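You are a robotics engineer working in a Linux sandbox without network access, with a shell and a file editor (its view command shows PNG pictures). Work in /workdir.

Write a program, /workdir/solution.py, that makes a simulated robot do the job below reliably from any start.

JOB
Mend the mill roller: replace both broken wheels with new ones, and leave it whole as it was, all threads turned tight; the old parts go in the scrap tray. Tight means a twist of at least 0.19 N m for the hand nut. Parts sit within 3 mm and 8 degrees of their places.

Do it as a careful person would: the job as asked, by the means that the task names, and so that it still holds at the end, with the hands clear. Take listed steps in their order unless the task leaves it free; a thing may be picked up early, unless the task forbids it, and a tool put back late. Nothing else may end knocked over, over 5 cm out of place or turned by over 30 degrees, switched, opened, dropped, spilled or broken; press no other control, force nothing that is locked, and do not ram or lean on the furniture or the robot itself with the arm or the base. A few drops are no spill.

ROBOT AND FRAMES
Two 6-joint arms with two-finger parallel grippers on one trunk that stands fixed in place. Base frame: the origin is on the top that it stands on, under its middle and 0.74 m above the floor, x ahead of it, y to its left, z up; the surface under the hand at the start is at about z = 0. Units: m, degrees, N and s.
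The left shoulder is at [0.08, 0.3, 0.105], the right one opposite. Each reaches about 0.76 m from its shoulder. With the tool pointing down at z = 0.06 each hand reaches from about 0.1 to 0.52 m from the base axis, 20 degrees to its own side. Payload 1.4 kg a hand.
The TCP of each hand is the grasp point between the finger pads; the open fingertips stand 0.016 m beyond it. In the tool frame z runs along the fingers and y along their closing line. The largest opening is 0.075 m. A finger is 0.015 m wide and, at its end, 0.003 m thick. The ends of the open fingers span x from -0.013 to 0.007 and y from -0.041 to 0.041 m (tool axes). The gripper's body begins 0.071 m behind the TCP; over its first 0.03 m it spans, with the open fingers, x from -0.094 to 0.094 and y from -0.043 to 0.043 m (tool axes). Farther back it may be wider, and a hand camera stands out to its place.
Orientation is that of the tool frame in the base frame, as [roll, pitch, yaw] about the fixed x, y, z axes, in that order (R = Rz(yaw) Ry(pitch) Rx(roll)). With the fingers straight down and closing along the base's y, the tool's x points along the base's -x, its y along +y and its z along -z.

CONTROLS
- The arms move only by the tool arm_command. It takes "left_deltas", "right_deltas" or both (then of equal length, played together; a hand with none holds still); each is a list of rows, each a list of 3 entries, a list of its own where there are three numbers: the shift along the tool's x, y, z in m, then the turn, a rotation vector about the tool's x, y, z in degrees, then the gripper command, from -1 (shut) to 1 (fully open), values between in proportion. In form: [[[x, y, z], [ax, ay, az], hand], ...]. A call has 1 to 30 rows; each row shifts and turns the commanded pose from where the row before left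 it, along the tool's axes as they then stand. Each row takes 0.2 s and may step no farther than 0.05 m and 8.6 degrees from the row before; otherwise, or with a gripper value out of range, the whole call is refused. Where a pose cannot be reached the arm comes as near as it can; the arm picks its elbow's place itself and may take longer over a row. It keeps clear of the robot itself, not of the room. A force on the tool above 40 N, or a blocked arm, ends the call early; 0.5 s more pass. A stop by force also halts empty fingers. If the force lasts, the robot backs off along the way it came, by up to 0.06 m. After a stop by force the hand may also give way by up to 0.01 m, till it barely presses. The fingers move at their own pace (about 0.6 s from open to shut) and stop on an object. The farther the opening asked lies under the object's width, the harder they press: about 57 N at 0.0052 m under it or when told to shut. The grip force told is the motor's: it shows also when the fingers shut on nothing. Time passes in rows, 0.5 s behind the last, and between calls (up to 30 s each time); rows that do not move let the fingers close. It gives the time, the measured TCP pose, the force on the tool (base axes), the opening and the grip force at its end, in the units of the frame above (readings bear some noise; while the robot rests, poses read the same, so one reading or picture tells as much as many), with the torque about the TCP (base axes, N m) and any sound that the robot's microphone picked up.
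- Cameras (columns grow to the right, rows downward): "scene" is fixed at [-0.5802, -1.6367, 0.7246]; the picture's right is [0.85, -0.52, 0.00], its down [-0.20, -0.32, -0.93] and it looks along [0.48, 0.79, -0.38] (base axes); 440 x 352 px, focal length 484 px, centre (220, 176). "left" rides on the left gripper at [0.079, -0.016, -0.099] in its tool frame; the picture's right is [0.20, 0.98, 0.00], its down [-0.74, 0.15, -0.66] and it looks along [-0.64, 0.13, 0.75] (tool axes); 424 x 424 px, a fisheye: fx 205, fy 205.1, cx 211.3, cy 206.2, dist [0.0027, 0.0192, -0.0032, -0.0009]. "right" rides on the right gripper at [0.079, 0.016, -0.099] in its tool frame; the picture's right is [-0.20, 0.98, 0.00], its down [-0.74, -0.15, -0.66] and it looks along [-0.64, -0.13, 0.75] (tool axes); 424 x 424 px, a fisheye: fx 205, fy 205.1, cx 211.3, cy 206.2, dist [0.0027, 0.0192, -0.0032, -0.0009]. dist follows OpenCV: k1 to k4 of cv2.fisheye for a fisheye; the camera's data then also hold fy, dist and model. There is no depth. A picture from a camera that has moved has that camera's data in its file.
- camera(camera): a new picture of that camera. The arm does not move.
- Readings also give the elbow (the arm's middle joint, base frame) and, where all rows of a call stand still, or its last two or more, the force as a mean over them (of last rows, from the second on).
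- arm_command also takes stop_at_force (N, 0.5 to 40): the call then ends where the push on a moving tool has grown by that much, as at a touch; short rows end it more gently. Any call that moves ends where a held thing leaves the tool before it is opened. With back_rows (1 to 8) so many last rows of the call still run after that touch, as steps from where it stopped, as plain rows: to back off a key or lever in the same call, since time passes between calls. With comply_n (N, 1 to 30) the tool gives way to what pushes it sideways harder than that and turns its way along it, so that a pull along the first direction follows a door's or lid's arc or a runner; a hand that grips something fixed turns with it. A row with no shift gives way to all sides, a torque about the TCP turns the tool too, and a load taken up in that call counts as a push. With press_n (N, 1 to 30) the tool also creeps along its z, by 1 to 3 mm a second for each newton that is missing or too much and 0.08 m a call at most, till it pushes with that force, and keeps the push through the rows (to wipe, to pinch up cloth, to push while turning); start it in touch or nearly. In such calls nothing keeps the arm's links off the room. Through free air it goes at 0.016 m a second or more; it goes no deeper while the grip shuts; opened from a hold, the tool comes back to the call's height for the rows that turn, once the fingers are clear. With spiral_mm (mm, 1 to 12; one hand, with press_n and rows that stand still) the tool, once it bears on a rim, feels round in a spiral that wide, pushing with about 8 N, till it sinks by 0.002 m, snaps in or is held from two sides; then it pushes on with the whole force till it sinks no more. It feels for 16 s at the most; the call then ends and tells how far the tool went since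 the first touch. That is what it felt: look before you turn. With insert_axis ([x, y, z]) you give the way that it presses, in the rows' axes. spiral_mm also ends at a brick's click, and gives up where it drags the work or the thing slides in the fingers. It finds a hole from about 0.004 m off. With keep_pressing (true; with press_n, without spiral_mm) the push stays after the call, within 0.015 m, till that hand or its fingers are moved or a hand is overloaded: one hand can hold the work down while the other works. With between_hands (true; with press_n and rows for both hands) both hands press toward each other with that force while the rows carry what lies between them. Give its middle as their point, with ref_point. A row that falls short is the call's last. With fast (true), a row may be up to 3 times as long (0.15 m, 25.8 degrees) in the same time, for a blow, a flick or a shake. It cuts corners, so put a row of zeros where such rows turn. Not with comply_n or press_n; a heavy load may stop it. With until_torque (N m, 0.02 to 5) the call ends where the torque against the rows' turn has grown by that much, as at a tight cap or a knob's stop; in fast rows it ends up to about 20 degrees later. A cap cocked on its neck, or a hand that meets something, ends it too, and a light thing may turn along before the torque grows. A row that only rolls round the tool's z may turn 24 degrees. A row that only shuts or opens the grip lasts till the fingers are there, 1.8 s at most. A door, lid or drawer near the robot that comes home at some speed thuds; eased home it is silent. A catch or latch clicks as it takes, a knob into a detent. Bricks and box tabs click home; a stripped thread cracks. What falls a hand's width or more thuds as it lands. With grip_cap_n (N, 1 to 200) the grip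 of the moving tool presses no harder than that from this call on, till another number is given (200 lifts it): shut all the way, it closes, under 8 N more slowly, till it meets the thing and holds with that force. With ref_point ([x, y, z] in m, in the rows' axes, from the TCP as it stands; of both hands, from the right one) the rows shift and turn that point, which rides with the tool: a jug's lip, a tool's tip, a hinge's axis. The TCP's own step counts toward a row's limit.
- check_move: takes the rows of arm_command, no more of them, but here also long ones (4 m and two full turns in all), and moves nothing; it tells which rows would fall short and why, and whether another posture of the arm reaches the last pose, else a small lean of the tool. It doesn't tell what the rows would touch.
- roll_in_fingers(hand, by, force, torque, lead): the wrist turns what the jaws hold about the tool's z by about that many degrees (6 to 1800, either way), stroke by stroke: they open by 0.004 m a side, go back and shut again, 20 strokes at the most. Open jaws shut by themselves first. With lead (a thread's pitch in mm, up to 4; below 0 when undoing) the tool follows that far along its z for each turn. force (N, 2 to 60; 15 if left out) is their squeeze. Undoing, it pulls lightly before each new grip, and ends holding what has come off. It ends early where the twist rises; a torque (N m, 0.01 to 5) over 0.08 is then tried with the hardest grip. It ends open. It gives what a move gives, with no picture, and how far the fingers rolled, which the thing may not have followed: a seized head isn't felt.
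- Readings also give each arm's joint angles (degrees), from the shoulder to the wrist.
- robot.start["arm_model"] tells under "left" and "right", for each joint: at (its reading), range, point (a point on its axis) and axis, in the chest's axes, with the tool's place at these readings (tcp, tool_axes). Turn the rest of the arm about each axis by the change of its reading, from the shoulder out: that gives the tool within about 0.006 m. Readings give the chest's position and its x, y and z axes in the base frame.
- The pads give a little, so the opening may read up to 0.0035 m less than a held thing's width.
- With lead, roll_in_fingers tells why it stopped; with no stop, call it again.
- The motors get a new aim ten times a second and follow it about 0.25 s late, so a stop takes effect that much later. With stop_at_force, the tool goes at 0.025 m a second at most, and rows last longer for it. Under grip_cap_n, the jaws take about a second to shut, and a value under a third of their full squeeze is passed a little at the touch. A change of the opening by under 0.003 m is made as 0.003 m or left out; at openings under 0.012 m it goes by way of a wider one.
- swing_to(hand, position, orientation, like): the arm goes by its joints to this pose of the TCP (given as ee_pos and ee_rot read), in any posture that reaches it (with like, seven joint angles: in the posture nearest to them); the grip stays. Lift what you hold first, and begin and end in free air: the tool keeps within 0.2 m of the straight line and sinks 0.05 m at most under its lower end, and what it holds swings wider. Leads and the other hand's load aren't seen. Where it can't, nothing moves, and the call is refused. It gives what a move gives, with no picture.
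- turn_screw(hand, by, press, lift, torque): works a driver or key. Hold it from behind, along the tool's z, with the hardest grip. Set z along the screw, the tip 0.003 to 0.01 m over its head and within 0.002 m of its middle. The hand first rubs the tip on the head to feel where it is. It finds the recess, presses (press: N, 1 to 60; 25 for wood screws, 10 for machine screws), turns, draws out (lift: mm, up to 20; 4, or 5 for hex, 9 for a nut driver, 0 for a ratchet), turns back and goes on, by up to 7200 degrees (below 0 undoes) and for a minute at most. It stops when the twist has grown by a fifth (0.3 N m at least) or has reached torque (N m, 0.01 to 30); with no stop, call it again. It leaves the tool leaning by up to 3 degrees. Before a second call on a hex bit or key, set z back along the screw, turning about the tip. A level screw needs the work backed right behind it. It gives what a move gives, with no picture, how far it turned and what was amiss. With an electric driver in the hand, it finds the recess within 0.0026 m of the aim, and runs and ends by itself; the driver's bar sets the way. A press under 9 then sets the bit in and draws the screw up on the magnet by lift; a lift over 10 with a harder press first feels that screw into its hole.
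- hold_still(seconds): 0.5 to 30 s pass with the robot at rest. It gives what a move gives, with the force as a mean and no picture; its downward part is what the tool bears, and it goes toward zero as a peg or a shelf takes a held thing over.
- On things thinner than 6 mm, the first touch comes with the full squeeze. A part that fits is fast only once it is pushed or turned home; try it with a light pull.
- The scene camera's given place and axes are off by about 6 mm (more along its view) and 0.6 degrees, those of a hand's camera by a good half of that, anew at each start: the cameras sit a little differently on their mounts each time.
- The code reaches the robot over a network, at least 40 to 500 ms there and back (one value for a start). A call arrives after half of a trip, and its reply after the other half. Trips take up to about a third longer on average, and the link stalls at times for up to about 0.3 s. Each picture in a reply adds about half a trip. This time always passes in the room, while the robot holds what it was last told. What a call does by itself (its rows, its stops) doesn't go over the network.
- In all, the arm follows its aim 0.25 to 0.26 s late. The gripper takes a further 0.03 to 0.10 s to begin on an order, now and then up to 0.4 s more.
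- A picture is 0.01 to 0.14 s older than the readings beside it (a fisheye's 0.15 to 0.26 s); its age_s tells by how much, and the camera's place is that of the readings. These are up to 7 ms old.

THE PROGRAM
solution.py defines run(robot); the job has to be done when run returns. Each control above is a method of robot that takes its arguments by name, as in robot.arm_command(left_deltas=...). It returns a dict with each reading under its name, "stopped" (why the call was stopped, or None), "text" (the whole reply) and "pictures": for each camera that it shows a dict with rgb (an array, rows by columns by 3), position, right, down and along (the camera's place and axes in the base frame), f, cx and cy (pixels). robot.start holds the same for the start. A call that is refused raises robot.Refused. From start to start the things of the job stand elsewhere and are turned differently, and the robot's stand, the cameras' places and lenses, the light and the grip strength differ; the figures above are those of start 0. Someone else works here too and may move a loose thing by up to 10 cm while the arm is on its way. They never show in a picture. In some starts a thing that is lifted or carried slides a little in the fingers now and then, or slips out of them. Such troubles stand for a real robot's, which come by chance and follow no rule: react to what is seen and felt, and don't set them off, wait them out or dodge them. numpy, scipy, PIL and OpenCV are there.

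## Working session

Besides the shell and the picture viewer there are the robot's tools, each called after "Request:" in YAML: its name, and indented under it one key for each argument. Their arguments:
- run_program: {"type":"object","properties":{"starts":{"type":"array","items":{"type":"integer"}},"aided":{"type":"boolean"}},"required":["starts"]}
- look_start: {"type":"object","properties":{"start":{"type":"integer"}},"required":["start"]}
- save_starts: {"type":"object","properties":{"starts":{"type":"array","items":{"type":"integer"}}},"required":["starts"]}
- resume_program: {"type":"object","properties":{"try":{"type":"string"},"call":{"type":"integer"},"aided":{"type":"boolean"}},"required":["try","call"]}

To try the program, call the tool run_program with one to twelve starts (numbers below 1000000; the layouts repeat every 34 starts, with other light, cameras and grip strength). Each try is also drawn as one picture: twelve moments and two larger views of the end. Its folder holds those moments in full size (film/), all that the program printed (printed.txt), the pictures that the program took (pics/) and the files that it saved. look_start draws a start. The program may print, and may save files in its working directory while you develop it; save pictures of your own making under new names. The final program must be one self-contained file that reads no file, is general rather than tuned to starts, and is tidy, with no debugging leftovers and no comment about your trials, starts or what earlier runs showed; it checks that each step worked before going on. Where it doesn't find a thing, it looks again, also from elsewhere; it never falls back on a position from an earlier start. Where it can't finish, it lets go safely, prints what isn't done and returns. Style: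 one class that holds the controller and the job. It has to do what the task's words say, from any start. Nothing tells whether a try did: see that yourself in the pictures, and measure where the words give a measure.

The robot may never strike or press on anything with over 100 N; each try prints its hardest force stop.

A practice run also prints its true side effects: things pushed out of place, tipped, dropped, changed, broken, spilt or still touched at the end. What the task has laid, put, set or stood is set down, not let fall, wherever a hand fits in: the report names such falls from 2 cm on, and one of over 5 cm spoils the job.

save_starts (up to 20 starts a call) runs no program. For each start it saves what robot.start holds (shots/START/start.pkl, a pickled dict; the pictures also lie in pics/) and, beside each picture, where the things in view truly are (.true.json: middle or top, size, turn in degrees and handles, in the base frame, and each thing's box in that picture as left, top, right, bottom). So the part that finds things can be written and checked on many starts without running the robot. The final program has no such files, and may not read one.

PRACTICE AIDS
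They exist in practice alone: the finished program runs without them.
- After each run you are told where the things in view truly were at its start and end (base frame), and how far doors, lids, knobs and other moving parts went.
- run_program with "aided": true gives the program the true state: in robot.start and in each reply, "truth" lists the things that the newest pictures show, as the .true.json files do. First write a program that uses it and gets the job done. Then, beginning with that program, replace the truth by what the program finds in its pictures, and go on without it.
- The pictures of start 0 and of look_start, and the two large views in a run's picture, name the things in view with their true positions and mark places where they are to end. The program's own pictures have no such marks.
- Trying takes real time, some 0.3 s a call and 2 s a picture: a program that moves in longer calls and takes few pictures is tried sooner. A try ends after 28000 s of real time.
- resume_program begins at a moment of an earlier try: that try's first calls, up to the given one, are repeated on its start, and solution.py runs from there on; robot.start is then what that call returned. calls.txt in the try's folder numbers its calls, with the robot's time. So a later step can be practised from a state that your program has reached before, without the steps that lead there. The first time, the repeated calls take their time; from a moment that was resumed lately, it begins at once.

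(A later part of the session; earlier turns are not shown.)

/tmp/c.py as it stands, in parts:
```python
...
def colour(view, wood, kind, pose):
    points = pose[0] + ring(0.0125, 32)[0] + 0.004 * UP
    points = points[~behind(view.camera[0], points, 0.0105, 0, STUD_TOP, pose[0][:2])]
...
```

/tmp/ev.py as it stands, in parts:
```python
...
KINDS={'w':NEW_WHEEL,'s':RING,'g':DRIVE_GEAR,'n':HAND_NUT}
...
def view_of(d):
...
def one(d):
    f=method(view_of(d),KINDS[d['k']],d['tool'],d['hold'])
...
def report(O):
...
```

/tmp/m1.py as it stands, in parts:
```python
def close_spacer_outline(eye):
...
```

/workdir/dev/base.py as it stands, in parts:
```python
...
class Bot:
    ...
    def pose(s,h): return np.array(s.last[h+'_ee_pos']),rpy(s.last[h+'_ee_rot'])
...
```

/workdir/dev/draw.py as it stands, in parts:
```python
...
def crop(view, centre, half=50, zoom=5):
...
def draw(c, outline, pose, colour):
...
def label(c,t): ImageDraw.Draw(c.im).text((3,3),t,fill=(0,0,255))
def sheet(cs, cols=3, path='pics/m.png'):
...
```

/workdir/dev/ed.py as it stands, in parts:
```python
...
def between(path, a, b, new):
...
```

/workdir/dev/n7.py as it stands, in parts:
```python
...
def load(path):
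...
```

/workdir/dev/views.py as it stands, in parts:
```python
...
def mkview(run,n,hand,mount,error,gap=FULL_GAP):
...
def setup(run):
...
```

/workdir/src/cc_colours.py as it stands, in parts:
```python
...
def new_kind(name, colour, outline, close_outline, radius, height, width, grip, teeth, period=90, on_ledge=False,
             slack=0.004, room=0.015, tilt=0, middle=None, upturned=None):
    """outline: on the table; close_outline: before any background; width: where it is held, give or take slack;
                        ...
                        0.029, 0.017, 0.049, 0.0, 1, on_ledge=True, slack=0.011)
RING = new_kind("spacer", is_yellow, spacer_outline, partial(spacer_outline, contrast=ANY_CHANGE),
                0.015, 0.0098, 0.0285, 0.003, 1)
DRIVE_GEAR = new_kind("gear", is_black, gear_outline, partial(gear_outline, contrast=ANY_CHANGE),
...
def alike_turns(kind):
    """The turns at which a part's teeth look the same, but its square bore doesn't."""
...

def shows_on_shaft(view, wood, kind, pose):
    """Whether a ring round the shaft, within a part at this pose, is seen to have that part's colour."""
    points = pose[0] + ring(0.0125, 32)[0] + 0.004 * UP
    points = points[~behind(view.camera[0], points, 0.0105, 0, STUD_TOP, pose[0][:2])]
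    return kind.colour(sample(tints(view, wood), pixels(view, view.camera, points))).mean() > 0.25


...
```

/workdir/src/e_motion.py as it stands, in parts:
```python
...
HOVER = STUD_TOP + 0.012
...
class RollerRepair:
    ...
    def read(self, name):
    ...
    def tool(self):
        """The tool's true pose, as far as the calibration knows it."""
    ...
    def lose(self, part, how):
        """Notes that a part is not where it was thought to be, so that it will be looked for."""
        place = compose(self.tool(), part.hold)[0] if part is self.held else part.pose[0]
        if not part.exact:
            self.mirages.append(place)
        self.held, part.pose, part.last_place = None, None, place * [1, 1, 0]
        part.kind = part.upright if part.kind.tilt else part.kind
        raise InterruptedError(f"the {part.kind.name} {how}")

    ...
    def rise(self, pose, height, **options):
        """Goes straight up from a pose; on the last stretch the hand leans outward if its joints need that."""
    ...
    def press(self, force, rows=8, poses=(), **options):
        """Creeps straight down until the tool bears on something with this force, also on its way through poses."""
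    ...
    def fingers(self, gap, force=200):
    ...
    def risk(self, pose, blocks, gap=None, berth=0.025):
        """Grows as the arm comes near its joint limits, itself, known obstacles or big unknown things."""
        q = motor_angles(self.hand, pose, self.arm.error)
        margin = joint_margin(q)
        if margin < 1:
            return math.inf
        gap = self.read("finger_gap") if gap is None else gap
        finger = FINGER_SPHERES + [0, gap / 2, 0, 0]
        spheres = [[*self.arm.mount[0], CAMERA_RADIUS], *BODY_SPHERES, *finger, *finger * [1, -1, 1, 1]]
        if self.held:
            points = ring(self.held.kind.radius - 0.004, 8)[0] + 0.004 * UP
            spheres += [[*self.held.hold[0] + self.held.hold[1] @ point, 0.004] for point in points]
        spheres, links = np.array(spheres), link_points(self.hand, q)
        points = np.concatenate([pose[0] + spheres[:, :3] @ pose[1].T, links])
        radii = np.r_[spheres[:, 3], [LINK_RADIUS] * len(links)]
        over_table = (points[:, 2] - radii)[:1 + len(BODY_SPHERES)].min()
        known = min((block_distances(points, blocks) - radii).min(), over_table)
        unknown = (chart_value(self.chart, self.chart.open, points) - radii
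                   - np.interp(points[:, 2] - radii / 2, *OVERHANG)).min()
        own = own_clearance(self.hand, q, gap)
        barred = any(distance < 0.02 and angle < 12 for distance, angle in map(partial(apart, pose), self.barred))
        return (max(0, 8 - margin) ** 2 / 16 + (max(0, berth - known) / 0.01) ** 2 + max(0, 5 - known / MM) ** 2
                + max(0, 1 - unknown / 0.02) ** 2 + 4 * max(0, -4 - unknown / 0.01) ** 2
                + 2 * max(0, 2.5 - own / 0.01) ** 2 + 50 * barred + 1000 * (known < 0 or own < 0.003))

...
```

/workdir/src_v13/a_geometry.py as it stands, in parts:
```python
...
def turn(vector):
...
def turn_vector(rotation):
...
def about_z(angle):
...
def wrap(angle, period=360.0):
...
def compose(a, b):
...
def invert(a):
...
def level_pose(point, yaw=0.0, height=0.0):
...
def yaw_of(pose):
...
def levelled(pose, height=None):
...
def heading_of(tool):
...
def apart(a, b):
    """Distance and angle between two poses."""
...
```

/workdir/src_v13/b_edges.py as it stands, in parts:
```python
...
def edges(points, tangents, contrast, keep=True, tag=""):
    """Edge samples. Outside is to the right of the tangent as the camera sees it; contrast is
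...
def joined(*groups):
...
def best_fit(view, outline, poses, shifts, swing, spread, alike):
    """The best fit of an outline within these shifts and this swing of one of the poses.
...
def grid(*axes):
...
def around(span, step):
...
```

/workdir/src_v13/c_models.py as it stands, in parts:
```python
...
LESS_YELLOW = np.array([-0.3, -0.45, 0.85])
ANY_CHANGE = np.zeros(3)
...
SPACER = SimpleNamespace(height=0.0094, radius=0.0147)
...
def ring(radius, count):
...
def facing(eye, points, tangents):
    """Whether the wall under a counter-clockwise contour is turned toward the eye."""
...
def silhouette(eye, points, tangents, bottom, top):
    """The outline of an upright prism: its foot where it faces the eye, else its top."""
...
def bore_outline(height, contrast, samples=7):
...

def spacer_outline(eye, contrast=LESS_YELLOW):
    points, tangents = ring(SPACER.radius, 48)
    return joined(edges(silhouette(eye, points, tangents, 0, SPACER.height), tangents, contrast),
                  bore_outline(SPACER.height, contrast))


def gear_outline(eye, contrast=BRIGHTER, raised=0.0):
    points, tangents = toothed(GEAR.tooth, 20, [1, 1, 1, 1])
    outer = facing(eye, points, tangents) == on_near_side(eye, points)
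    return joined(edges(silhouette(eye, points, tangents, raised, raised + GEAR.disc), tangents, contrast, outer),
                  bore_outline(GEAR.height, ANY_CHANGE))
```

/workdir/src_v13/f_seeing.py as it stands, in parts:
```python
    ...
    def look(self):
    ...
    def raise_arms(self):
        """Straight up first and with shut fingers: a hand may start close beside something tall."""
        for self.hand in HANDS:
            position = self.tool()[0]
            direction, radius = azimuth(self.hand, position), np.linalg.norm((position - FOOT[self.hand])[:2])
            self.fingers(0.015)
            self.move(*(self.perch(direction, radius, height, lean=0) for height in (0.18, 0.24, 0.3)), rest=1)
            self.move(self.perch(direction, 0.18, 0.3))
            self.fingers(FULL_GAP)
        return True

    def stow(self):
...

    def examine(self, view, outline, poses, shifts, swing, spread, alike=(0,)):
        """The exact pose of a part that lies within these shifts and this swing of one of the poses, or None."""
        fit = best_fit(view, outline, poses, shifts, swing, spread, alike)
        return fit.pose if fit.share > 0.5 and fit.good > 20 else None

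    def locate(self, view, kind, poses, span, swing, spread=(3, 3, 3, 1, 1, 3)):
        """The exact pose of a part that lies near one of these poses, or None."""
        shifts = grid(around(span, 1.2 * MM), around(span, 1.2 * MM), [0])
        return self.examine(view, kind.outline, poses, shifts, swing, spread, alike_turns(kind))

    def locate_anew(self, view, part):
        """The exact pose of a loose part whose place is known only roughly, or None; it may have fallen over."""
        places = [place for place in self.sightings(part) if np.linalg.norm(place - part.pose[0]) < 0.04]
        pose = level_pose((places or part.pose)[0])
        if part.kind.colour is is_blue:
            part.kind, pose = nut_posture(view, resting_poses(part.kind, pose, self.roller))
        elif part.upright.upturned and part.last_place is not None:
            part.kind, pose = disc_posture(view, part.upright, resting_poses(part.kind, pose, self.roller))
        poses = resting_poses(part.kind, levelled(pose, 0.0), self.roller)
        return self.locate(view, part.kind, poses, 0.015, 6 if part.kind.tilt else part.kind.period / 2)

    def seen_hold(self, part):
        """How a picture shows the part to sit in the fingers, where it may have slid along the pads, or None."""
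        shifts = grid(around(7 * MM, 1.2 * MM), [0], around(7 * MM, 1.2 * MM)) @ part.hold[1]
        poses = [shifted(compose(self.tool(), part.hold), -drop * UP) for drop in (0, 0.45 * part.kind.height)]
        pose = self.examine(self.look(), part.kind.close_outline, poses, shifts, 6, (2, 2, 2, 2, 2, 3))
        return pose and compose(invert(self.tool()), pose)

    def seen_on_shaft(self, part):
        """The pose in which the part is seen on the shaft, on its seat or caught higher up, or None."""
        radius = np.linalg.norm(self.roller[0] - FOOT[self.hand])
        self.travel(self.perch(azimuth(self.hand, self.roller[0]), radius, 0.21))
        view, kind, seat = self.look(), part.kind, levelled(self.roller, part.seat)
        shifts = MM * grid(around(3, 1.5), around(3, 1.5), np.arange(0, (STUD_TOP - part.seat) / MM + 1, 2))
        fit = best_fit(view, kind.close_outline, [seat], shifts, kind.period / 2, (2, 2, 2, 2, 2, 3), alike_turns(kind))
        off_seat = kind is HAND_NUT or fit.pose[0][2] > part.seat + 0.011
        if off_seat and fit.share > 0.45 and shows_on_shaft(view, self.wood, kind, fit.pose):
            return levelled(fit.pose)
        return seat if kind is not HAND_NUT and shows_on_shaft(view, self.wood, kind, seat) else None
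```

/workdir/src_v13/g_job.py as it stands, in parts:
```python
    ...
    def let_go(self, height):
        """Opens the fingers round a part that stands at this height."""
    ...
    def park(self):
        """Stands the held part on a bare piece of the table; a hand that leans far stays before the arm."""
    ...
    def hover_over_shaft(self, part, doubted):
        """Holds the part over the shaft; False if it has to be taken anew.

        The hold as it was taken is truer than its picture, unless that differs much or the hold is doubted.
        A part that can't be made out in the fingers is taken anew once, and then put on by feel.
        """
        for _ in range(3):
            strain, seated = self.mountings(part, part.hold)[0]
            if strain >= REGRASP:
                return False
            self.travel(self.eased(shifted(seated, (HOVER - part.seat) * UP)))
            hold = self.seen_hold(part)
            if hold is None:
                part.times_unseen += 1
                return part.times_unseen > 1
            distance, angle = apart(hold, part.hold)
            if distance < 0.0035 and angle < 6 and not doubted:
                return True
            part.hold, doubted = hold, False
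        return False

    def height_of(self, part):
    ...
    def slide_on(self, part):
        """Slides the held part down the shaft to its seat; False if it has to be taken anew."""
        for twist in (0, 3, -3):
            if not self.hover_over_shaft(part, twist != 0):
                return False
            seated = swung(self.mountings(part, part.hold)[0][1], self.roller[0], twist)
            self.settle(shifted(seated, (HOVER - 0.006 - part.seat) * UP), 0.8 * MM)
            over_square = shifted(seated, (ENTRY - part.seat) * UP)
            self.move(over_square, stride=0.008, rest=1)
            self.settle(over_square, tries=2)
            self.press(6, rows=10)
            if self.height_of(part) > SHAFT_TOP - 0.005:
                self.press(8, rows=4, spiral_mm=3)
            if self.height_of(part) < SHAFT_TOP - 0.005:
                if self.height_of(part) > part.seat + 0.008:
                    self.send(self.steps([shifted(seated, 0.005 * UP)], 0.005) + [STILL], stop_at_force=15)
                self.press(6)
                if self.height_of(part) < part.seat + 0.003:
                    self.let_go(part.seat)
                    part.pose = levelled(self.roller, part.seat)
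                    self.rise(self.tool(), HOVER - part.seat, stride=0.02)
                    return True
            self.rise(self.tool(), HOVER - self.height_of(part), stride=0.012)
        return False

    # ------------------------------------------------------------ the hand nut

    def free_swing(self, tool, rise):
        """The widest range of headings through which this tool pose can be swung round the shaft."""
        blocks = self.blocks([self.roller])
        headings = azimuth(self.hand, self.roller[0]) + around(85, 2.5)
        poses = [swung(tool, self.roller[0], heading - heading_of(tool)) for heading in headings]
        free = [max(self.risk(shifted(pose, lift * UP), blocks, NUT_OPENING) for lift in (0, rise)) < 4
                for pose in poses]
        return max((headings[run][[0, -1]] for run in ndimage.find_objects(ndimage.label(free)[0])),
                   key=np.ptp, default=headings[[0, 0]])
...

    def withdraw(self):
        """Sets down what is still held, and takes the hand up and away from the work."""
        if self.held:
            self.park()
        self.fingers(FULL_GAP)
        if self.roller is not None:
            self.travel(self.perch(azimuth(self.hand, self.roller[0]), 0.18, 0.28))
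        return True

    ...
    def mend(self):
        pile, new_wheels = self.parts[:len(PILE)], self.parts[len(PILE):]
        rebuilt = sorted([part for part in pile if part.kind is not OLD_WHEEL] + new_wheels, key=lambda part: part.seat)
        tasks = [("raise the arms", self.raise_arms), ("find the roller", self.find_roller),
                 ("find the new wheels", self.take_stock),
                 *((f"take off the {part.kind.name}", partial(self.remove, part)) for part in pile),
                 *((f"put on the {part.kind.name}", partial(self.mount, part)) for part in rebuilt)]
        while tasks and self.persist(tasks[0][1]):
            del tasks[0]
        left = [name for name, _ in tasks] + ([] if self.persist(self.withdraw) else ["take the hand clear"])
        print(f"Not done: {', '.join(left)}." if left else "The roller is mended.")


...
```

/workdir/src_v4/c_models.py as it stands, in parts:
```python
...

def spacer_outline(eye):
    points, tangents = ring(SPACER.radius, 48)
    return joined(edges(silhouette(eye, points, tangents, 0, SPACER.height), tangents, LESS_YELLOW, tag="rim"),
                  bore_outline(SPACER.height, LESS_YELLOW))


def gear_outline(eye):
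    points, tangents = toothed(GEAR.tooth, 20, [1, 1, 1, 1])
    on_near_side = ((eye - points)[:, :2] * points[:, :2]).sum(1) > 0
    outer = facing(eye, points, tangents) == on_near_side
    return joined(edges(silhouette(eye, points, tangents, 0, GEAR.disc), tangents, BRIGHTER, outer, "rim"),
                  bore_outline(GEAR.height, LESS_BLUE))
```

```bash
cd /workdir && cat dev/ed.py && python3 - <<'E'
import re
def sub(path, old, new):
    s=open(path).read(); assert s.count(old)==1,(path,old,s.count(old)); open(path,'w').write(s.replace(old,new))
sub('src/c_models.py','''def gear_outline(''','''def close_spacer_outline(eye):
    points, tangents = ring(SPACER.radius, 48)
    return joined(spacer_outline(eye, ANY_CHANGE),
                  edges(points + SPACER.height * UP, tangents, ANY_CHANGE, facing(eye, points, tangents)))


def gear_outline(''')
sub('src/cc_colours.py','''RING = new_kind("spacer", is_yellow, spacer_outline, partial(spacer_outline, contrast=ANY_CHANGE),
                0.015, 0.0098, 0.0285, 0.003, 1)''','''RING = new_kind("spacer", is_yellow, spacer_outline, close_spacer_outline, 0.015, 0.0098, 0.0285, 0.003, 1)''')
sub('src/cc_colours.py','''def shows_on_shaft(view, wood, kind, pose):
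    """Whether a ring round the shaft, within a part at this pose, is seen to have that part's colour."""''',
'''def held_pose(view, kind, tool, hold):
    """The pose in which a part is seen between the fingertips, or None.

    That it has slid or tipped on the pads is believed only if this fits well, and clearly better than its hold.
    """
    foot, axes = compose(tool, hold)
    shifts = MM * grid(around(7, 1.2), [0], around(7, 1.2)) @ hold[1]
    poses = [(foot - drop * UP, turn(tip * tool[1][:, 1]) @ axes)
             for drop in (0, 0.45 * kind.height) for tip in (0, -12, 12)]
    kept, moved = (best_fit(view, kind.close_outline, *search, (2, 2, 2, 2, 2, 3), (0,))
                   for search in ((poses[:1], shifts / 4, 3), (poses, shifts, 6)))
    fit, least = (moved, 0.75) if moved.good > 1.1 * kept.good else (kept, 0.5)
    off_tips = np.linalg.norm((tool[0] + TIP * tool[1][:, 2] - fit.pose[0])[:2])
    return fit.pose if fit.share > least and fit.good > 20 and off_tips < kind.radius - 0.009 else None


def share_on_shaft(view, wood, kind, pose):
    """How much of a ring round the shaft, within a part at this pose, is seen to have that part's colour."""''')
sub('src/cc_colours.py','points))).mean() > 0.25','points))).mean()')
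E
cat > /tmp/d.py <<'E'
import os; os.environ['LIB']='1'
exec(open('/tmp/ev.py').read())
def three(d):
    kind=KINDS[d['k']]; hold=d['hold']
    if d['k']=='w': hold=(hold[0]-0.002*hold[1][:,2],hold[1])
    p=held_pose(view_of(d),kind,d['tool'],hold)
    nom=compose(d['tool'],hold); A=about_z(-heading_of(d['tool']))
    if p is None: return dict(d,share=0,good=0,dp=np.zeros(3),dr=np.zeros(3))
    return dict(d,share=1,good=1,pose=p,dp=A@(p[0]-nom[0])/MM,dr=A@turn_vector(p[1]@nom[1].T))
with Pool(2) as P: O=P.map(three,[d for d in D if not '059_' in d['run'] and (d['j']!=1)],4)
report(O)
E
time python3 /tmp/d.py
```

```text
def sub(path, old, new):
    s=open(path).read()
    assert s.count(old)==1, (path, old, s.count(old))
    open(path,'w').write(s.replace(old,new))
def between(path, a, b, new):
    s=open(path).read(); i=s.index(a); j=s.index(b,i) if b else len(s)
    open(path,'w').write(s[:i]+new+s[j:])
w 145 share [  0. 100. 100. 100. 100.] med [ 0.8  0.2 -0.5  0.   0.6  0. ] mad [1.2 0.2 0.7 0.5 0.7 0.8]
s 141 share [  0. 100. 100. 100. 100.] med [-2.   0.2  2.  -0.   2.4 -0.6] mad [1.  0.2 0.8 0.5 0.6 1.7]
g 72 share [  0. 100. 100. 100. 100.] med [-0.6  0.2  0.8  0.   1.8  0.2] mad [0.7 0.1 0.7 0.3 0.5 0.5]
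n 70 share [100. 100. 100. 100. 100.] med [-0.1  0.   0.7 -0.3  0.3 -0.4] mad [0.9 0.2 0.9 0.7 1.  1.2]
060_start1020 377 s 0 1 1 [-2.9  0.3  2.7] [ 0.1  2.9 -1.8]
060_start1021 370 s 0 1 1 [-3.7  0.4  2.1] [-0.4  3.4 -0.8]
060_start1021 419 s 0 1 1 [-3.3  0.3  3. ] [-0.4  2.7 -1.7]
060_start1023 351 w 0 1 1 [ 3.   0.2 -3.7] [-0.2  0.5 -0.3]
060_start1023 428 s 0 1 1 [0.9 0.2 0.5] [-0.2  2.7  8.5]
060_start1024 378 s 0 1 1 [-2.1  0.3  2.8] [ 0.1  2.3 -0.1]
060_start1025 387 s 0 1 1 [-3.   0.3  3.1] [ 0.2  2.6 -1.3]
060_start1026 426 n 3 1 1 [ 4.7 -1.1  0.6] [  0.4 -12.4  -6.4]
060_start1026 428 n 4 1 1 [ 4.  -0.9  0.8] [ -0.2 -11.7  -6.9]
060_start1026 430 n 5 1 1 [ 3.9 -0.8  0.8] [  0.1 -11.6  -6.5]
060_start1028 482 s 0 1 1 [-2.1  0.5  3.3] [-0.5  2.1 -0.7]
060_start1029 447 s 0 1 1 [-3.1  0.2  3. ] [-0.4  3.3 -1.9]
060_start1030 356 s 0 1 1 [-2.8  0.1  2.4] [-0.3  2.3 -1. ]
060_start1030 405 s 0 1 1 [-4.2  0.1  1.4] [-0.5  2.6  1.6]
060_start1033 377 s 0 1 1 [-2.3  0.2  2.8] [0.2 3.  1.7]
061_start1039 375 s 0 1 1 [-1.7  0.   2.1] [-1.1  3.1 -5. ]
061_start1040 390 s 0 1 1 [-3.6  0.2  2.1] [-1.3  2.3 -3.2]
061_start1040 439 s 0 1 1 [-3.4  0.3  1. ] [-0.3  2.7  0.8]
061_start1048 430 s 0 1 1 [-3.   0.   2.1] [0.4 2.1 1.8]
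061_start1048 481 s 0 0 0 [0. 0. 0.] [0. 0. 0.]
061_start1061 721 s 0 1 1 [-4.5  0.2  2.1] [-0.3  3.4 -2.8]
062_start1044 368 w 0 1 1 [ 3.6  0.4 -2.3] [  0.4 -10.4   0.7]
062_start1045 344 w 0 1 1 [ 3.8 -0.1 -1. ] [-0.1  1.8  0.2]
062_start1045 378 s 0 1 1 [-3.5  0.   2.8] [0.3 3.3 4. ]
062_start1049 432 s 0 1 1 [-4.5  0.1  1.4] [0.3 3.  0.5]
062_start1050 332 s 0 1 1 [-3.   0.3  1.9] [ 0.4  3.  -4.1]
062_start1051 383 s 0 1 1 [-3.3  0.3  3.4] [-0.7  2.7 -1.1]
062_start1051 437 s 0 1 1 [-2.7  0.4  3.5] [-0.   2.9 -1.7]
062_start1053 372 s 0 1 1 [-3.1  0.   2.5] [-0.   2.5  1.3]
062_start1067 313 s 0 1 1 [-3.   0.4  3.4] [-0.8  3.2 -4.3]
063_start1053 378 s 0 1 1 [-3.2  0.2  2.5] [-0.2  2.9  2.8]
063_start1053 405 w 0 1 1 [ 2.8  0.2 -2.4] [-0.7  1.9 -0.3]
069_start34000 418 s 0 1 1 [-2.8  0.5  2.6] [ 0.1  2.9 -1.7]
069_start34005 315 w 0 1 1 [ 2.7  0.2 -2.5] [ 0.6  0.6 -0.5]
069_start34007 721 s 0 1 1 [-3.1 -0.   1.9] [-0.4  2.5  0.3]
069_start34017 378 s 0 1 1 [0.  0.1 0.5] [1.6 0.  7.7]
069_start34017 391 s 2 1 1 [-0.2  0.3  0.8] [1.7 1.7 6.8]
069_start34019 377 s 0 1 1 [-1.5  0.1  2.7] [-0.7  3.4 11. ]
069_start34019 431 s 0 1 1 [-1.   0.5  3.4] [0.2 2.8 1.4]
069_start34024 354 w 0 1 1 [ 2.2  0.2 -3.6] [ -0.4 -11.6  -6.9]
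069_start34024 400 s 0 1 1 [-2.4  0.2  2.6] [-0.7  2.5 -2.5]
069_start34031 379 s 0 1 1 [-2.1  0.4  3. ] [-0.3  3.4 -0.5]
069_start34031 431 s 0 1 1 [-2.8  0.4  3.3] [-0.2  3.3 -3.3]
081_start68001 423 s 0 1 1 [-3.   0.4  3.3] [-0.   2.9 -1.3]
081_start68001 474 s 0 1 1 [-3.   0.3  2.9] [-0.4  2.5 -1.5]
081_start68004 499 s 0 1 1 [-2.6  0.3  3.6] [-0.3  2.2 -1.4]
081_start68008 418 s 0 1 1 [-2.7  0.4  2.5] [ 0.1  2.1 -1.4]
081_start68011 387 s 0 1 1 [-2.5  0.4  3.3] [0.2 3.3 0.2]
081_start68012 373 s 0 1 1 [-2.1  0.4  3. ] [-0.   2.4 -2.1]
081_start68013 372 s 0 1 1 [-1.9  0.5  3.8] [0.5 0.6 0.6]
081_start68015 353 s 0 1 1 [-3.5  0.3  2.8] [-0.6  2.1  0.1]
081_start68016 407 s 0 1 1 [-3.   0.2  2.7] [0.1 4.  4.7]
085_start102002 370 s 2 1 1 [ 3.6  0.3 -2.4] [-0.7 -1.9  6.4]
085_start102002 372 s 3 0 0 [0. 0. 0.] [0. 0. 0.]
085_start102002 424 s 0 1 1 [-3.5  0.2  1. ] [-0.5  3.3  1. ]
085_start68018 437 s 0 1 1 [-1.   0.2  2. ] [0.3 2.1 8.1]
085_start68025 419 s 0 1 1 [-3.3  0.3  2.7] [0.5 2.  0. ]
085_start68027 385 s 0 1 1 [-2.8  0.1  2.4] [0.5 2.  0.7]
085_start68027 437 s 0 1 1 [-3.6  0.2  1.5] [ 0.   2.4 -0. ]
085_start68029 366 s 0 1 1 [-1.4  0.2  1. ] [0.1 3.4 6.2]
085_start68029 434 g 0 1 1 [-0.9  0.3 -4.8] [0.1 5.  2.4]
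085_start68030 366 w 0 0 0 [0. 0. 0.] [0. 0. 0.]
085_start68030 391 s 0 1 1 [-3.8  0.3  2.6] [0.5 3.4 1. ]
085_start68030 512 g 0 0 0 [0. 0. 0.] [0. 0. 0.]
real	0m56.109s
user	1m41.045s
sys	0m9.286s
```

```bash
cd /workdir && cat > /tmp/e.py <<'E'
import os; os.environ['LIB']='1'
exec(open('/tmp/ev.py').read())
X=[d for d in D if not '059_' in d['run'] and d['j']==0 and d['k']=='s']
CF=[(r,h,b) for r in (15.0,15.1) for h in (9.4,9.7,10.0) for b in (16.7,17.0)]
def four(d):
    v=view_of(d); nom=compose(d['tool'],d['hold']); A=about_z(-heading_of(d['tool'])); out=[]
    shifts = MM * grid(around(7, 1.2), [0], around(7, 1.2)) @ d['hold'][1]
    for r,h,b in CF:
        global BORE
        SPACER.radius,SPACER.height,BORE=r*MM,h*MM,b*MM
        f=best_fit(v,close_spacer_outline,[nom],shifts/4,3,(2,2,2,2,2,3),(0,))
        out.append(np.r_[100*f.share,A@(f.pose[0]-nom[0])/MM,A@turn_vector(f.pose[1]@nom[1].T)])
    return out
with Pool(2) as P: O=np.array(P.map(four,X,4))
for i,c in enumerate(CF):
    A=O[:,i]; print(c,np.median(A,0),1.48*np.median(abs(A-np.median(A,0)),0),np.percentile(A[:,0],[0,2,10]))
cs=[]
for name,n in [('68030',366),('1048',481)]:
    d=[d for d in D if d['run'].endswith('start'+name) and d['n']==n][0]; o=one(d); v=view_of(d); kind=KINDS[d['k']]
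    c=crop(v,(210,175),52,4); draw(c,kind.close_outline,compose(d['tool'],d['hold']),(0,0,255)); draw(c,kind.close_outline,o['pose'],(255,0,0)); label(c,f'{name} {n}'); cs.append(c)
    print(name,n,o['good'],round(o['share'],2),o['dp'],o['dr'])
sheet(cs,4)
E
python3 /tmp/e.py
```

```text
(15.0, 9.4, 16.7) [81.9 -0.9  0.1  1.2  0.   2.7 -0.3] [6.6 1.  0.2 0.8 0.6 0.7 2. ] [65.3 66.2 73. ]
(15.0, 9.4, 17.0) [84.7 -0.8  0.   1.1 -0.   2.8 -0.3] [6.4 0.9 0.2 0.9 0.5 0.6 2. ] [64.4 68.8 75.7]
(15.0, 9.7, 16.7) [83.3 -0.1 -0.1  0.3  0.   2.5 -0.3] [6.2 1.  0.2 0.8 0.5 0.6 2.4] [64.8 66.6 74. ]
(15.0, 9.7, 17.0) [85.3  0.  -0.1  0.2  0.   2.6 -0.3] [6.3 1.  0.2 0.8 0.5 0.5 1.8] [66.7 68.3 74.7]
(15.0, 10.0, 16.7) [82.9  0.8 -0.2 -0.7  0.1  2.3 -0.5] [5.5 0.9 0.2 0.8 0.5 0.5 2.5] [63.5 66.5 72.6]
(15.0, 10.0, 17.0) [85.7  0.8 -0.2 -0.7  0.   2.3 -0.4] [6.8 1.  0.2 0.8 0.5 0.5 2. ] [65.3 68.3 75. ]
(15.1, 9.4, 16.7) [81.4 -0.5  0.   0.9  0.1  2.8 -0.2] [6.6 0.9 0.2 0.7 0.6 0.7 2. ] [62.5 65.1 70.7]
(15.1, 9.4, 17.0) [84.  -0.4  0.   0.8  0.1  2.9 -0.3] [6.7 0.9 0.2 0.8 0.6 0.7 1.8] [63.  66.1 72.9]
(15.1, 9.7, 16.7) [81.6  0.3 -0.1  0.   0.1  2.6 -0.2] [6.7 0.9 0.2 0.8 0.6 0.6 2.6] [64.8 66.5 71.6]
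(15.1, 9.7, 17.0) [84.7  0.3 -0.1 -0.1  0.1  2.6 -0.3] [6.6 0.9 0.2 0.8 0.5 0.5 2.2] [66.2 67.6 74.6]
(15.1, 10.0, 16.7) [82.4  1.1 -0.3 -0.8  0.2  2.4 -0.7] [6.  0.9 0.2 0.7 0.5 0.6 2.5] [63.9 66.7 73. ]
(15.1, 10.0, 17.0) [84.5  1.2 -0.3 -1.   0.1  2.4 -0.5] [6.3 0.9 0.2 0.7 0.4 0.5 2. ] [64.9 66.7 74. ]
68030 366 74 0.64 [ 0.9  0.2 -3.1] [ 0.4  0.8 -0.6]
1048 481 53 0.74 [-0.4  0.   1.4] [ 0.7  2.1 -7.2]
```

View /workdir/pics/m.png

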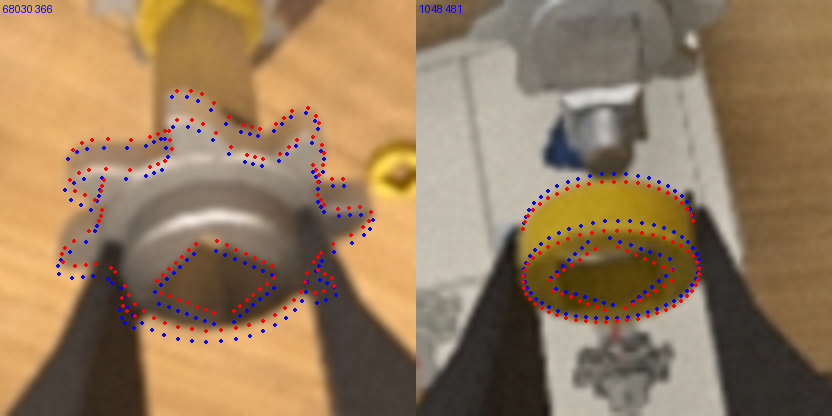

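```bash
cd /workdir && python3 - <<'E'
exec(open('dev/ed.py').read())
between('src/c_models.py','def spacer_outline(','def gear_outline(','''def spacer_outline(eye):
    points, tangents = ring(SPACER.radius, 48)
    return joined(edges(silhouette(eye, points, tangents, 0, SPACER.height), tangents, LESS_YELLOW),
                  bore_outline(SPACER.height, LESS_YELLOW))


def close_spacer_outline(eye):
    """From close by its whole rim shows, and it looks a little larger."""
    points, tangents = ring(SPACER.radius + 0.3 * MM, 48)
    height = SPACER.height + 0.3 * MM
    return joined(edges(points, tangents, ANY_CHANGE, facing(eye, points, tangents)),
                  edges(points + height * UP, tangents, ANY_CHANGE), bore_outline(height, ANY_CHANGE))


''')
sub('src/cc_colours.py','def held_pose(','''def hardly_differ(a, b):
    distance, angle = apart(a, b)
    return distance < 0.0035 and angle < 6


def held_pose(''')
sub('src/cc_colours.py','''    fit, least = (moved, 0.75) if moved.good > 1.1 * kept.good else (kept, 0.5)
''','''    fit = moved if moved.good > 1.1 * kept.good else kept
    least = 0.5 if hardly_differ(fit.pose, poses[0]) else 0.75
''')
between('src/f_seeing.py','    def examine(','    def locate_anew(','''    def locate(self, view, kind, poses, span, swing, spread=(3, 3, 3, 1, 1, 3)):
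        """The exact pose of a part that lies within this span and this swing of one of the poses, or None."""
        shifts = grid(around(span, 1.2 * MM), around(span, 1.2 * MM), [0])
        fit = best_fit(view, kind.outline, poses, shifts, swing, spread, alike_turns(kind))
        return fit.pose if fit.share > 0.5 and fit.good > 20 else None

''')
between('src/f_seeing.py','    def seen_hold(','    def seen_on_shaft(','''    def seen_hold(self, part):
        """How a picture shows the part to sit in the fingers, or None."""
        pose = held_pose(self.look(), part.kind, self.tool(), part.hold)
        return pose and compose(invert(self.tool()), pose)

''')
sub('src/f_seeing.py','shows_on_shaft(view, self.wood, kind, fit.pose):','share_on_shaft(view, self.wood, kind, fit.pose) > 0.25:')
sub('src/f_seeing.py','shows_on_shaft(view, self.wood, kind, seat) else','share_on_shaft(view, self.wood, kind, seat) > 0.25 else')
sub('src/f_seeing.py','''            return
        self.fingers(FULL_GAP)
''','''            return
        if self.held:
            self.park()
        self.fingers(FULL_GAP)
''')
sub('src/e_motion.py','''        self.held, part.pose, part.last_place = None, None, place * [1, 1, 0]
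''','''        self.held = None if part is self.held else self.held
        part.pose, part.last_place = None, place * [1, 1, 0]
''')
sub('src/g_job.py','''            distance, angle = apart(hold, part.hold)
            if distance < 0.0035 and angle < 6 and not doubted:
''','''            if hardly_differ(hold, part.hold) and not doubted:
''')
between('src/g_job.py','''                self.press(6)
                if self.height_of(part) < part.seat + 0.003:''','    # ------------------------------------------------------------ the hand nut','''                self.press(6)
            above_seat = self.height_of(part) - part.seat
            if -0.006 < above_seat < 0.003:
                self.leave_seated(part)
                return True
            self.rise(self.tool(), HOVER - self.height_of(part), stride=0.012)
            beneath = max(filter(self.is_seated, self.parts), key=lambda other: other.seat, default=None)
            if above_seat < 0 and beneath:
                self.lose(beneath, "is not felt on its seat")
        return False

    def leave_seated(self, part):
        self.let_go(part.seat)
        part.pose = levelled(self.roller, part.seat)
        self.rise(self.tool(), HOVER - part.seat, stride=0.02, rest=1)
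        if share_on_shaft(self.look(), self.wood, part.kind, part.pose) < 0.15:
            self.lose(part, "is not seen on its seat")

''')
E
grep -n "shows_on_shaft\|examine" src/*.py; cat src/*.py > solution.py; python3 dev/lint.py solution.py; python3 /tmp/d.py; sed -n '/def hover_over_shaft/,/the hand nut$/p' src/g_job.py; cat dev/z1.py dev/r3.py /tmp/ck.py
```

```text
unused: ['__init__']
dups: []
unused in finger_outline {'eye'}
unused in upturned_wheel_outline {'eye'}
unused in broken_wheel_outline {'eye'}
1960 lines; long: []
[]
w 145 share [  0.  88. 100. 100. 100.] med [ 0.8  0.2 -0.5  0.   0.6  0. ] mad [1.2 0.2 0.7 0.5 0.8 0.8]
s 141 share [  0.   0. 100. 100. 100.] med [-0.1 -0.1  0.3  0.   2.5 -0.3] mad [0.9 0.2 0.7 0.5 0.6 2.3]
g 72 share [  0. 100. 100. 100. 100.] med [-0.6  0.2  0.8  0.   1.8  0.2] mad [0.7 0.1 0.7 0.3 0.5 0.5]
n 70 share [100. 100. 100. 100. 100.] med [-0.1  0.   0.7 -0.3  0.3 -0.4] mad [0.9 0.2 0.9 0.7 1.  1.2]
060_start1023 351 w 0 1 1 [ 3.   0.2 -3.7] [-0.2  0.5 -0.3]
060_start1023 428 s 0 0 0 [0. 0. 0.] [0. 0. 0.]
060_start1026 426 n 3 1 1 [ 4.7 -1.1  0.6] [  0.4 -12.4  -6.4]
060_start1026 428 n 4 1 1 [ 4.  -0.9  0.8] [ -0.2 -11.7  -6.9]
060_start1026 430 n 5 1 1 [ 3.9 -0.8  0.8] [  0.1 -11.6  -6.5]
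061_start1032 438 s 2 0 0 [0. 0. 0.] [0. 0. 0.]
061_start1048 481 s 0 0 0 [0. 0. 0.] [0. 0. 0.]
062_start1044 368 w 0 1 1 [ 3.6  0.4 -2.3] [  0.4 -10.4   0.7]
062_start1045 344 w 0 0 0 [0. 0. 0.] [0. 0. 0.]
063_start1053 405 w 0 0 0 [0. 0. 0.] [0. 0. 0.]
069_start34005 315 w 0 0 0 [0. 0. 0.] [0. 0. 0.]
069_start34017 378 s 0 0 0 [0. 0. 0.] [0. 0. 0.]
069_start34017 391 s 2 0 0 [0. 0. 0.] [0. 0. 0.]
069_start34019 377 s 0 1 1 [ 0.1 -0.1  1.2] [-0.   3.7  8.6]
069_start34024 354 w 0 1 1 [ 2.2  0.2 -3.6] [ -0.4 -11.6  -6.9]
081_start68016 407 s 0 0 0 [0. 0. 0.] [0. 0. 0.]
085_start102002 370 s 2 0 0 [0. 0. 0.] [0. 0. 0.]
085_start102002 372 s 3 1 1 [3.1 0.2 0.5] [ -1.9 -10.6   8.2]
085_start68018 437 s 0 1 1 [ 1.1 -0.2  0.1] [0.3 2.3 8.2]
085_start68029 366 s 0 0 0 [0. 0. 0.] [0. 0. 0.]
085_start68029 434 g 0 1 1 [-0.9  0.3 -4.8] [0.1 5.  2.4]
085_start68030 512 g 0 0 0 [0. 0. 0.] [0. 0. 0.]
    def hover_over_shaft(self, part, doubted):
        """Holds the part over the shaft; False if it has to be taken anew.

        The hold as it was taken is truer than its picture, unless that differs much or the hold is doubted.
        A part that can't be made out in the fingers is taken anew once, and then put on by feel.
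        """
        for _ in range(3):
            strain, seated = self.mountings(part, part.hold)[0]
            if strain >= REGRASP:
                return False
            self.travel(self.eased(shifted(seated, (HOVER - part.seat) * UP)))
            hold = self.seen_hold(part)
            if hold is None:
                part.times_unseen += 1
                return part.times_unseen > 1
            if hardly_differ(hold, part.hold) and not doubted:
                return True
            part.hold, doubted = hold, False
        return False

    def height_of(self, part):
        return compose(self.tool(), part.hold)[0][2]

    def slide_on(self, part):
        """Slides the held part down the shaft to its seat; False if it has to be taken anew."""
        for twist in (0, 3, -3):
            if not self.hover_over_shaft(part, twist != 0):
                return False
            seated = swung(self.mountings(part, part.hold)[0][1], self.roller[0], twist)
            self.settle(shifted(seated, (HOVER - 0.006 - part.seat) * UP), 0.8 * MM)
            over_square = shifted(seated, (ENTRY - part.seat) * UP)
            self.move(over_square, stride=0.008, rest=1)
            self.settle(over_square, tries=2)
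            self.press(6, rows=10)
            if self.height_of(part) > SHAFT_TOP - 0.005:
                self.press(8, rows=4, spiral_mm=3)
            if self.height_of(part) < SHAFT_TOP - 0.005:
                if self.height_of(part) > part.seat + 0.008:
                    self.send(self.steps([shifted(seated, 0.005 * UP)], 0.005) + [STILL], stop_at_force=15)
                self.press(6)
            above_seat = self.height_of(part) - part.seat
            if -0.006 < above_seat < 0.003:
                self.leave_seated(part)
                return True
            self.rise(self.tool(), HOVER - self.height_of(part), stride=0.012)
            beneath = max(filter(self.is_seated, self.parts), key=lambda other: other.seat, default=None)
            if above_seat < 0 and beneath:
                self.lose(beneath, "is not felt on its seat")
        return False

    def leave_seated(self, part):
        self.let_go(part.seat)
        part.pose = levelled(self.roller, part.seat)
        self.rise(self.tool(), HOVER - part.seat, stride=0.02, rest=1)
        if share_on_shaft(self.look(), self.wood, part.kind, part.pose) < 0.15:
            self.lose(part, "is not seen on its seat")

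    # ------------------------------------------------------------ the hand nut
def run(robot):
    job=RollerRepair(Logged(robot))
    try: job.mend()
    except Exception: print(traceback.format_exc()[-600:])
    finally: finish(job)
def rebuild(robot,run):
    s=pickle.load(open(f'/tmp/cal_{run}.pkl','rb'))
    job=RollerRepair.__new__(RollerRepair)
    job.robot=Logged(robot,0); job.readings=robot.start; job.hand=s.hand
    job.arms={s.hand:SimpleNamespace(gap=FULL_GAP,mount=s.mount,error=s.error)}
    job.roller,job.wood,job.chart=s.roller,s.wood,new_chart(FOOT[s.hand]); job.tray=job.hopper=job.held=None
    job.parts=[new_part(NEW_WHEEL if kind is OLD_WHEEL else kind,seat) for kind,seat in PILE]
    for p in job.parts[1:]: p.pose=levelled(job.roller,p.seat)
    job.barred,job.mirages,job.knocks=[],[],0
    return job
RUN='058_start877'
```

```bash
cd /workdir && cat > /tmp/f.py <<'E'
import os; os.environ['LIB']='1'
exec(open('/tmp/ev.py').read())
cs=[]
for name,n in [('1023',428),('1048',481),('34017',378),('34019',377),('68016',407),('68018',437),('68029',366),('1032',438)]:
    d=[d for d in D if d['run'].endswith('start'+name) and d['n']==n][0]; v=view_of(d); kind=KINDS[d['k']]; S=setup(d['run'])
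    nom=compose(d['tool'],d['hold'])
    shifts = MM * grid(around(7, 1.2), [0], around(7, 1.2)) @ d['hold'][1]
    f=best_fit(v,kind.close_outline,[nom],shifts/4,3,(2,2,2,2,2,3),(0,)); g=best_fit(v,kind.close_outline,[nom],shifts/4,0,(2,2,2,2,2,0.5),(0,))
    c=crop(v,(210,178),35,6); draw(c,kind.close_outline,g.pose,(0,0,255)); draw(c,kind.close_outline,f.pose,(255,0,0)); label(c,f'{name} {n}'); cs.append(c)
    print(name,n,f.good,g.good,np.array([wrap(yaw_of(p)-yaw_of(S.roller),90) for p in (nom,f.pose,g.pose)]))
sheet(cs,4)
E
python3 /tmp/f.py
```

```text
1023 428 54 51 [-30.2 -22.9 -30.2]
1048 481 46 52 [-39.3 -43.5 -39.4]
34017 378 48 47 [-12.2  -4.9 -12.1]
34019 377 56 49 [-25.1 -16.6 -25.1]
68016 407 53 51 [-26.8 -21.1 -26.9]
68018 437 59 51 [-11.3  -3.1 -11.2]
68029 366 52 52 [-28.5 -22.9 -28.5]
1032 438 48 49 [-5.9 -5.7 -5.9]
```

View /workdir/pics/m.png

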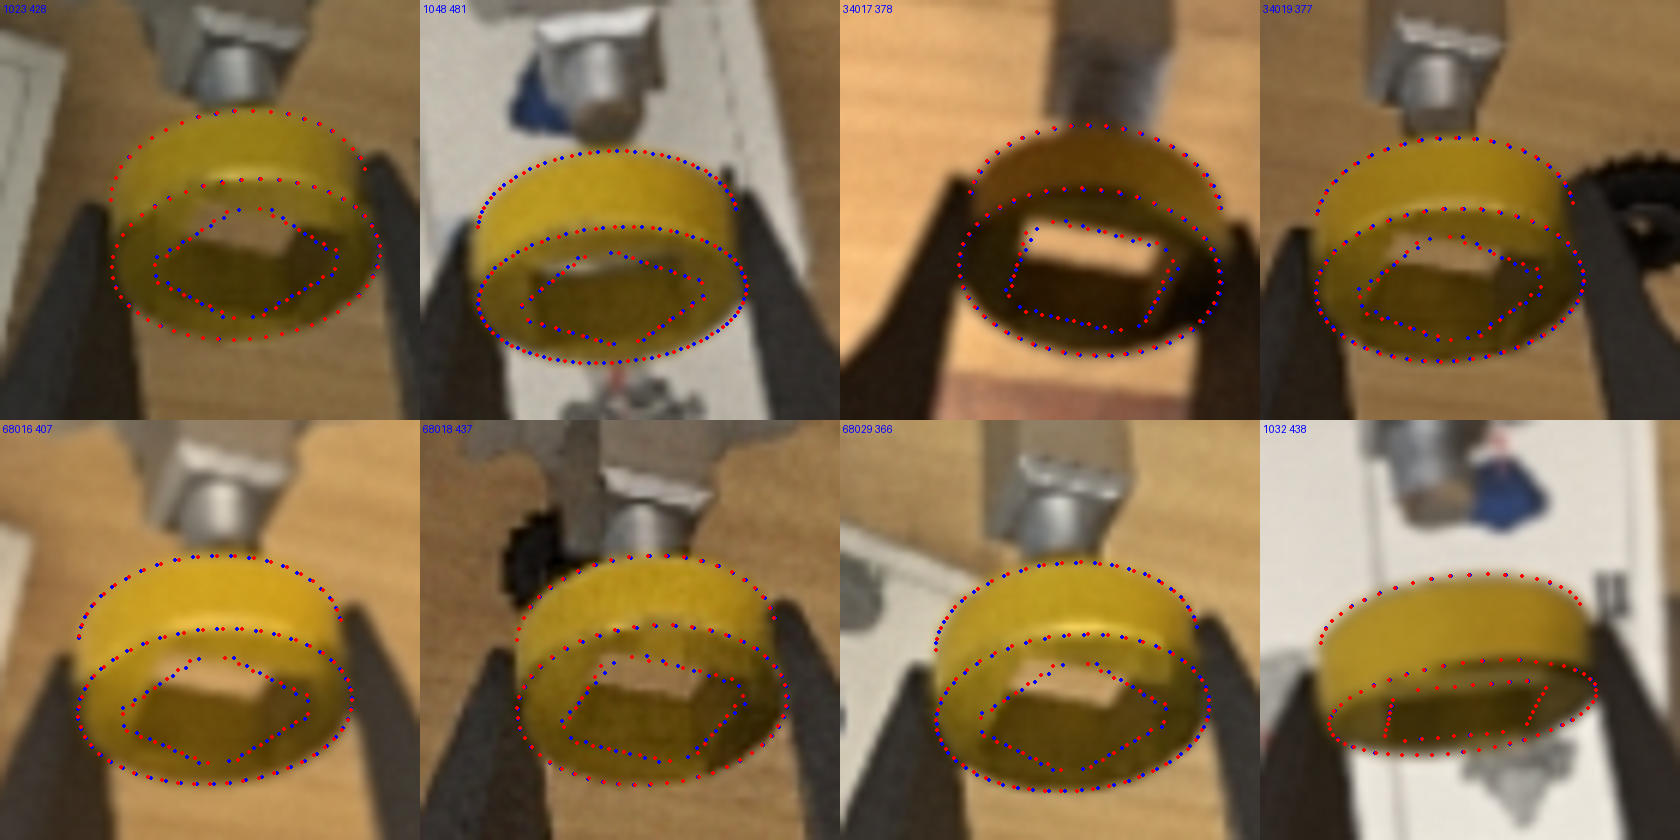

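```bash
cd /workdir && cat > /tmp/g.py <<'E'
import os; os.environ['LIB']='1'
exec(open('/tmp/ev.py').read())
R=pickle.load(open('/tmp/tools.pkl','rb'))
def five(d):
    S=setup(d['run']); L=R[d['run']]; i=[n for n,_ in L].index(d['n']); kind=KINDS[d['k']]; out=[]
    m,tp=L[i-1]; true=yaw_of(S.roller)-heading_of(d['tool'])+heading_of(tp)
    p=level_pose(tp[0]+TIP*tp[1][:,2])
    for m in (L[i-1][0],L[i-2][0]):
      v=mkview(d['run'],m,S.hand,S.mount,S.error,kind.opening)
      for start,swing,alike in ((0,45,(0,)),(0,45,range(0,90,15)),(true,6,(0,)),(true,6,range(0,90,15))):
        f=best_fit(v,kind.outline,[level_pose(p[0],start)],grid(around(6*MM,1.2*MM),around(6*MM,1.2*MM),[0]),swing,(3,3,3,1,1,3),alike)
        out.append(wrap(yaw_of(f.pose)-true,90))
    return out
X=[d for d in D if d['j']==0 and d['k']=='s']
with Pool(2) as P: O=np.array(P.map(five,X,4))
print((abs(O)>5).sum(0),(abs(O)>10).sum(0),np.median(abs(O),0))
for d,o in zip(X,O):
    if abs(o).max()>6: print(d['run'],d['n'],o)
E
python3 /tmp/g.py
```

```text
[13  6  3  5  6 15  3 14] [11  3  1  2  2  2  1  3] [1.  1.2 0.9 1.2 1.  1.4 1.1 1.5]
runs/059_start864 488 [26.8 26.8 13.6 25.2 29.3 22.9 14.  25. ]
runs/060_start1022 367 [ 0.3 12.3  0.  11.5  4.5 -3.5  4.2 -3.8]
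runs/060_start1022 416 [1.3 1.3 0.7 0.7 1.2 8.2 1.6 1.6]
runs/060_start1023 428 [-30.2   0.8  -0.4  -0.4  -0.2  -0.2   0.    0. ]
runs/061_start1032 428 [-1.5 -1.5 -0.4 -0.4  6.8  6.8  5.6  5.6]
runs/061_start1038 367 [ 1.2  1.2  1.6 -2.3  8.2 -2.3  4.4  4.4]
runs/061_start1040 439 [0.1 0.1 0.5 0.5 1.2 6.  1.7 1.7]
runs/061_start1048 430 [-45.   -0.2  -0.1  -0.1   0.3   0.3  -0.8  -0.8]
runs/061_start1048 481 [-39.3  -3.3   0.2   0.2   0.6   0.6   1.3  -3.6]
runs/061_start1056 383 [ 1.8  1.8  2.2  2.2  0.5  0.5 -0.4  6.6]
runs/061_start1056 434 [-2.9 -2.9 -2.8 -2.8  5.4  5.4  5.6 15.1]
runs/063_start1053 378 [-6.2 -0.4 -2.2 -2.2 -1.6 -1.6 -1.4 -1.4]
runs/069_start34002 378 [-6.6 -6.6 -5.4 -5.4 -2.9  5.8 -2.  -2. ]
runs/069_start34002 431 [-2.5  9.8 -2.8 -2.8 -1.6 -1.6 -1.9 -1.9]
runs/069_start34017 378 [-12.2 -12.2  -5.5   5.3  -7.7 -18.9   2.2 -14.8]
runs/069_start34017 454 [-3.1  4.7 -4.3 -4.3 -1.1  6.4 -1.4  5.4]
runs/069_start34019 377 [-25.1  -2.1  -0.7  -0.7  -1.8  -1.8  -1.1  -1.1]
runs/069_start34028 433 [-41.    0.4  -1.6  -1.6  37.3  -1.1   1.8  -2.1]
runs/069_start34028 487 [-38.5  -2.9  -1.9  -1.9   0.5   0.5   0.8   0.8]
runs/069_start34033 419 [0.4 0.4 0.3 0.3 0.7 6.1 0.6 6. ]
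runs/081_start68016 407 [-26.8   0.9  -1.   -1.   -1.    3.5  -0.8   3.7]
runs/085_start102002 356 [-2.4 -2.4 -2.6 -2.6  0.8  7.7  0.4  7.3]
runs/085_start102002 424 [ 0.5 -7.6  0.1  0.1 -0.1 -0.1  1.2  1.2]
runs/085_start68018 437 [-11.3   2.1  -0.8   2.2  -4.2  -4.2  -1.   -1. ]
runs/085_start68029 366 [-28.5  -3.4  -0.3  -0.3   0.7   5.    0.2   4.7]
runs/085_start68030 391 [0.8 0.8 0.6 0.6 0.6 6.1 1.3 1.3]
```

```bash
cd /workdir && python3 - <<'E'
exec(open('dev/ed.py').read())
sub('src/g_job.py','''    def withdraw(self):''','''    def build_up(self, parts):
        """Mounts those of these parts that are not on their seats, from the lowest up."""
        return all(self.mount(part) for part in parts)

    def withdraw(self):''')
sub('src/g_job.py','''                 *((f"put on the {part.kind.name}", partial(self.mount, part)) for part in rebuilt)]''',
'''                 *((f"put on the {part.kind.name}", partial(self.build_up, rebuilt[:count]))
                   for count, part in enumerate(rebuilt, 1))]''')
E
cat > dev/w1.py <<'E'

_share = share_on_shaft
def share_on_shaft(view, wood, kind, pose):
    s = _share(view, wood, kind, pose); print(' share %.2f' % s, end=';'); return s


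class Dev(RollerRepair):
    skip = None
    def leave_seated(self, part):
        print(' %s %.1f' % (part.kind.name, (self.height_of(part) - part.seat) / MM), end='')
        super().leave_seated(part)
    def seen_hold(self, part):
        h = super().seen_hold(part)
        if h is None or not hardly_differ(h, part.hold): print(' [hold', part.kind.name, h and np.round(apart(h, part.hold), 4), ']', end='')
        return h
    def mount(self, part):
        if self.skip == part.seat:
            self.skip = None; part.pose = levelled(self.roller, part.seat); print(' PRETEND')
        return super().mount(part)


def run(robot):
    job = Dev(robot)
    job.skip = SKIP
    job.mend()
E
echo "SKIP=None" > /tmp/skip.py; ./mk.sh dev/w1.py /tmp/skip.py
```

```text
(no output)
```

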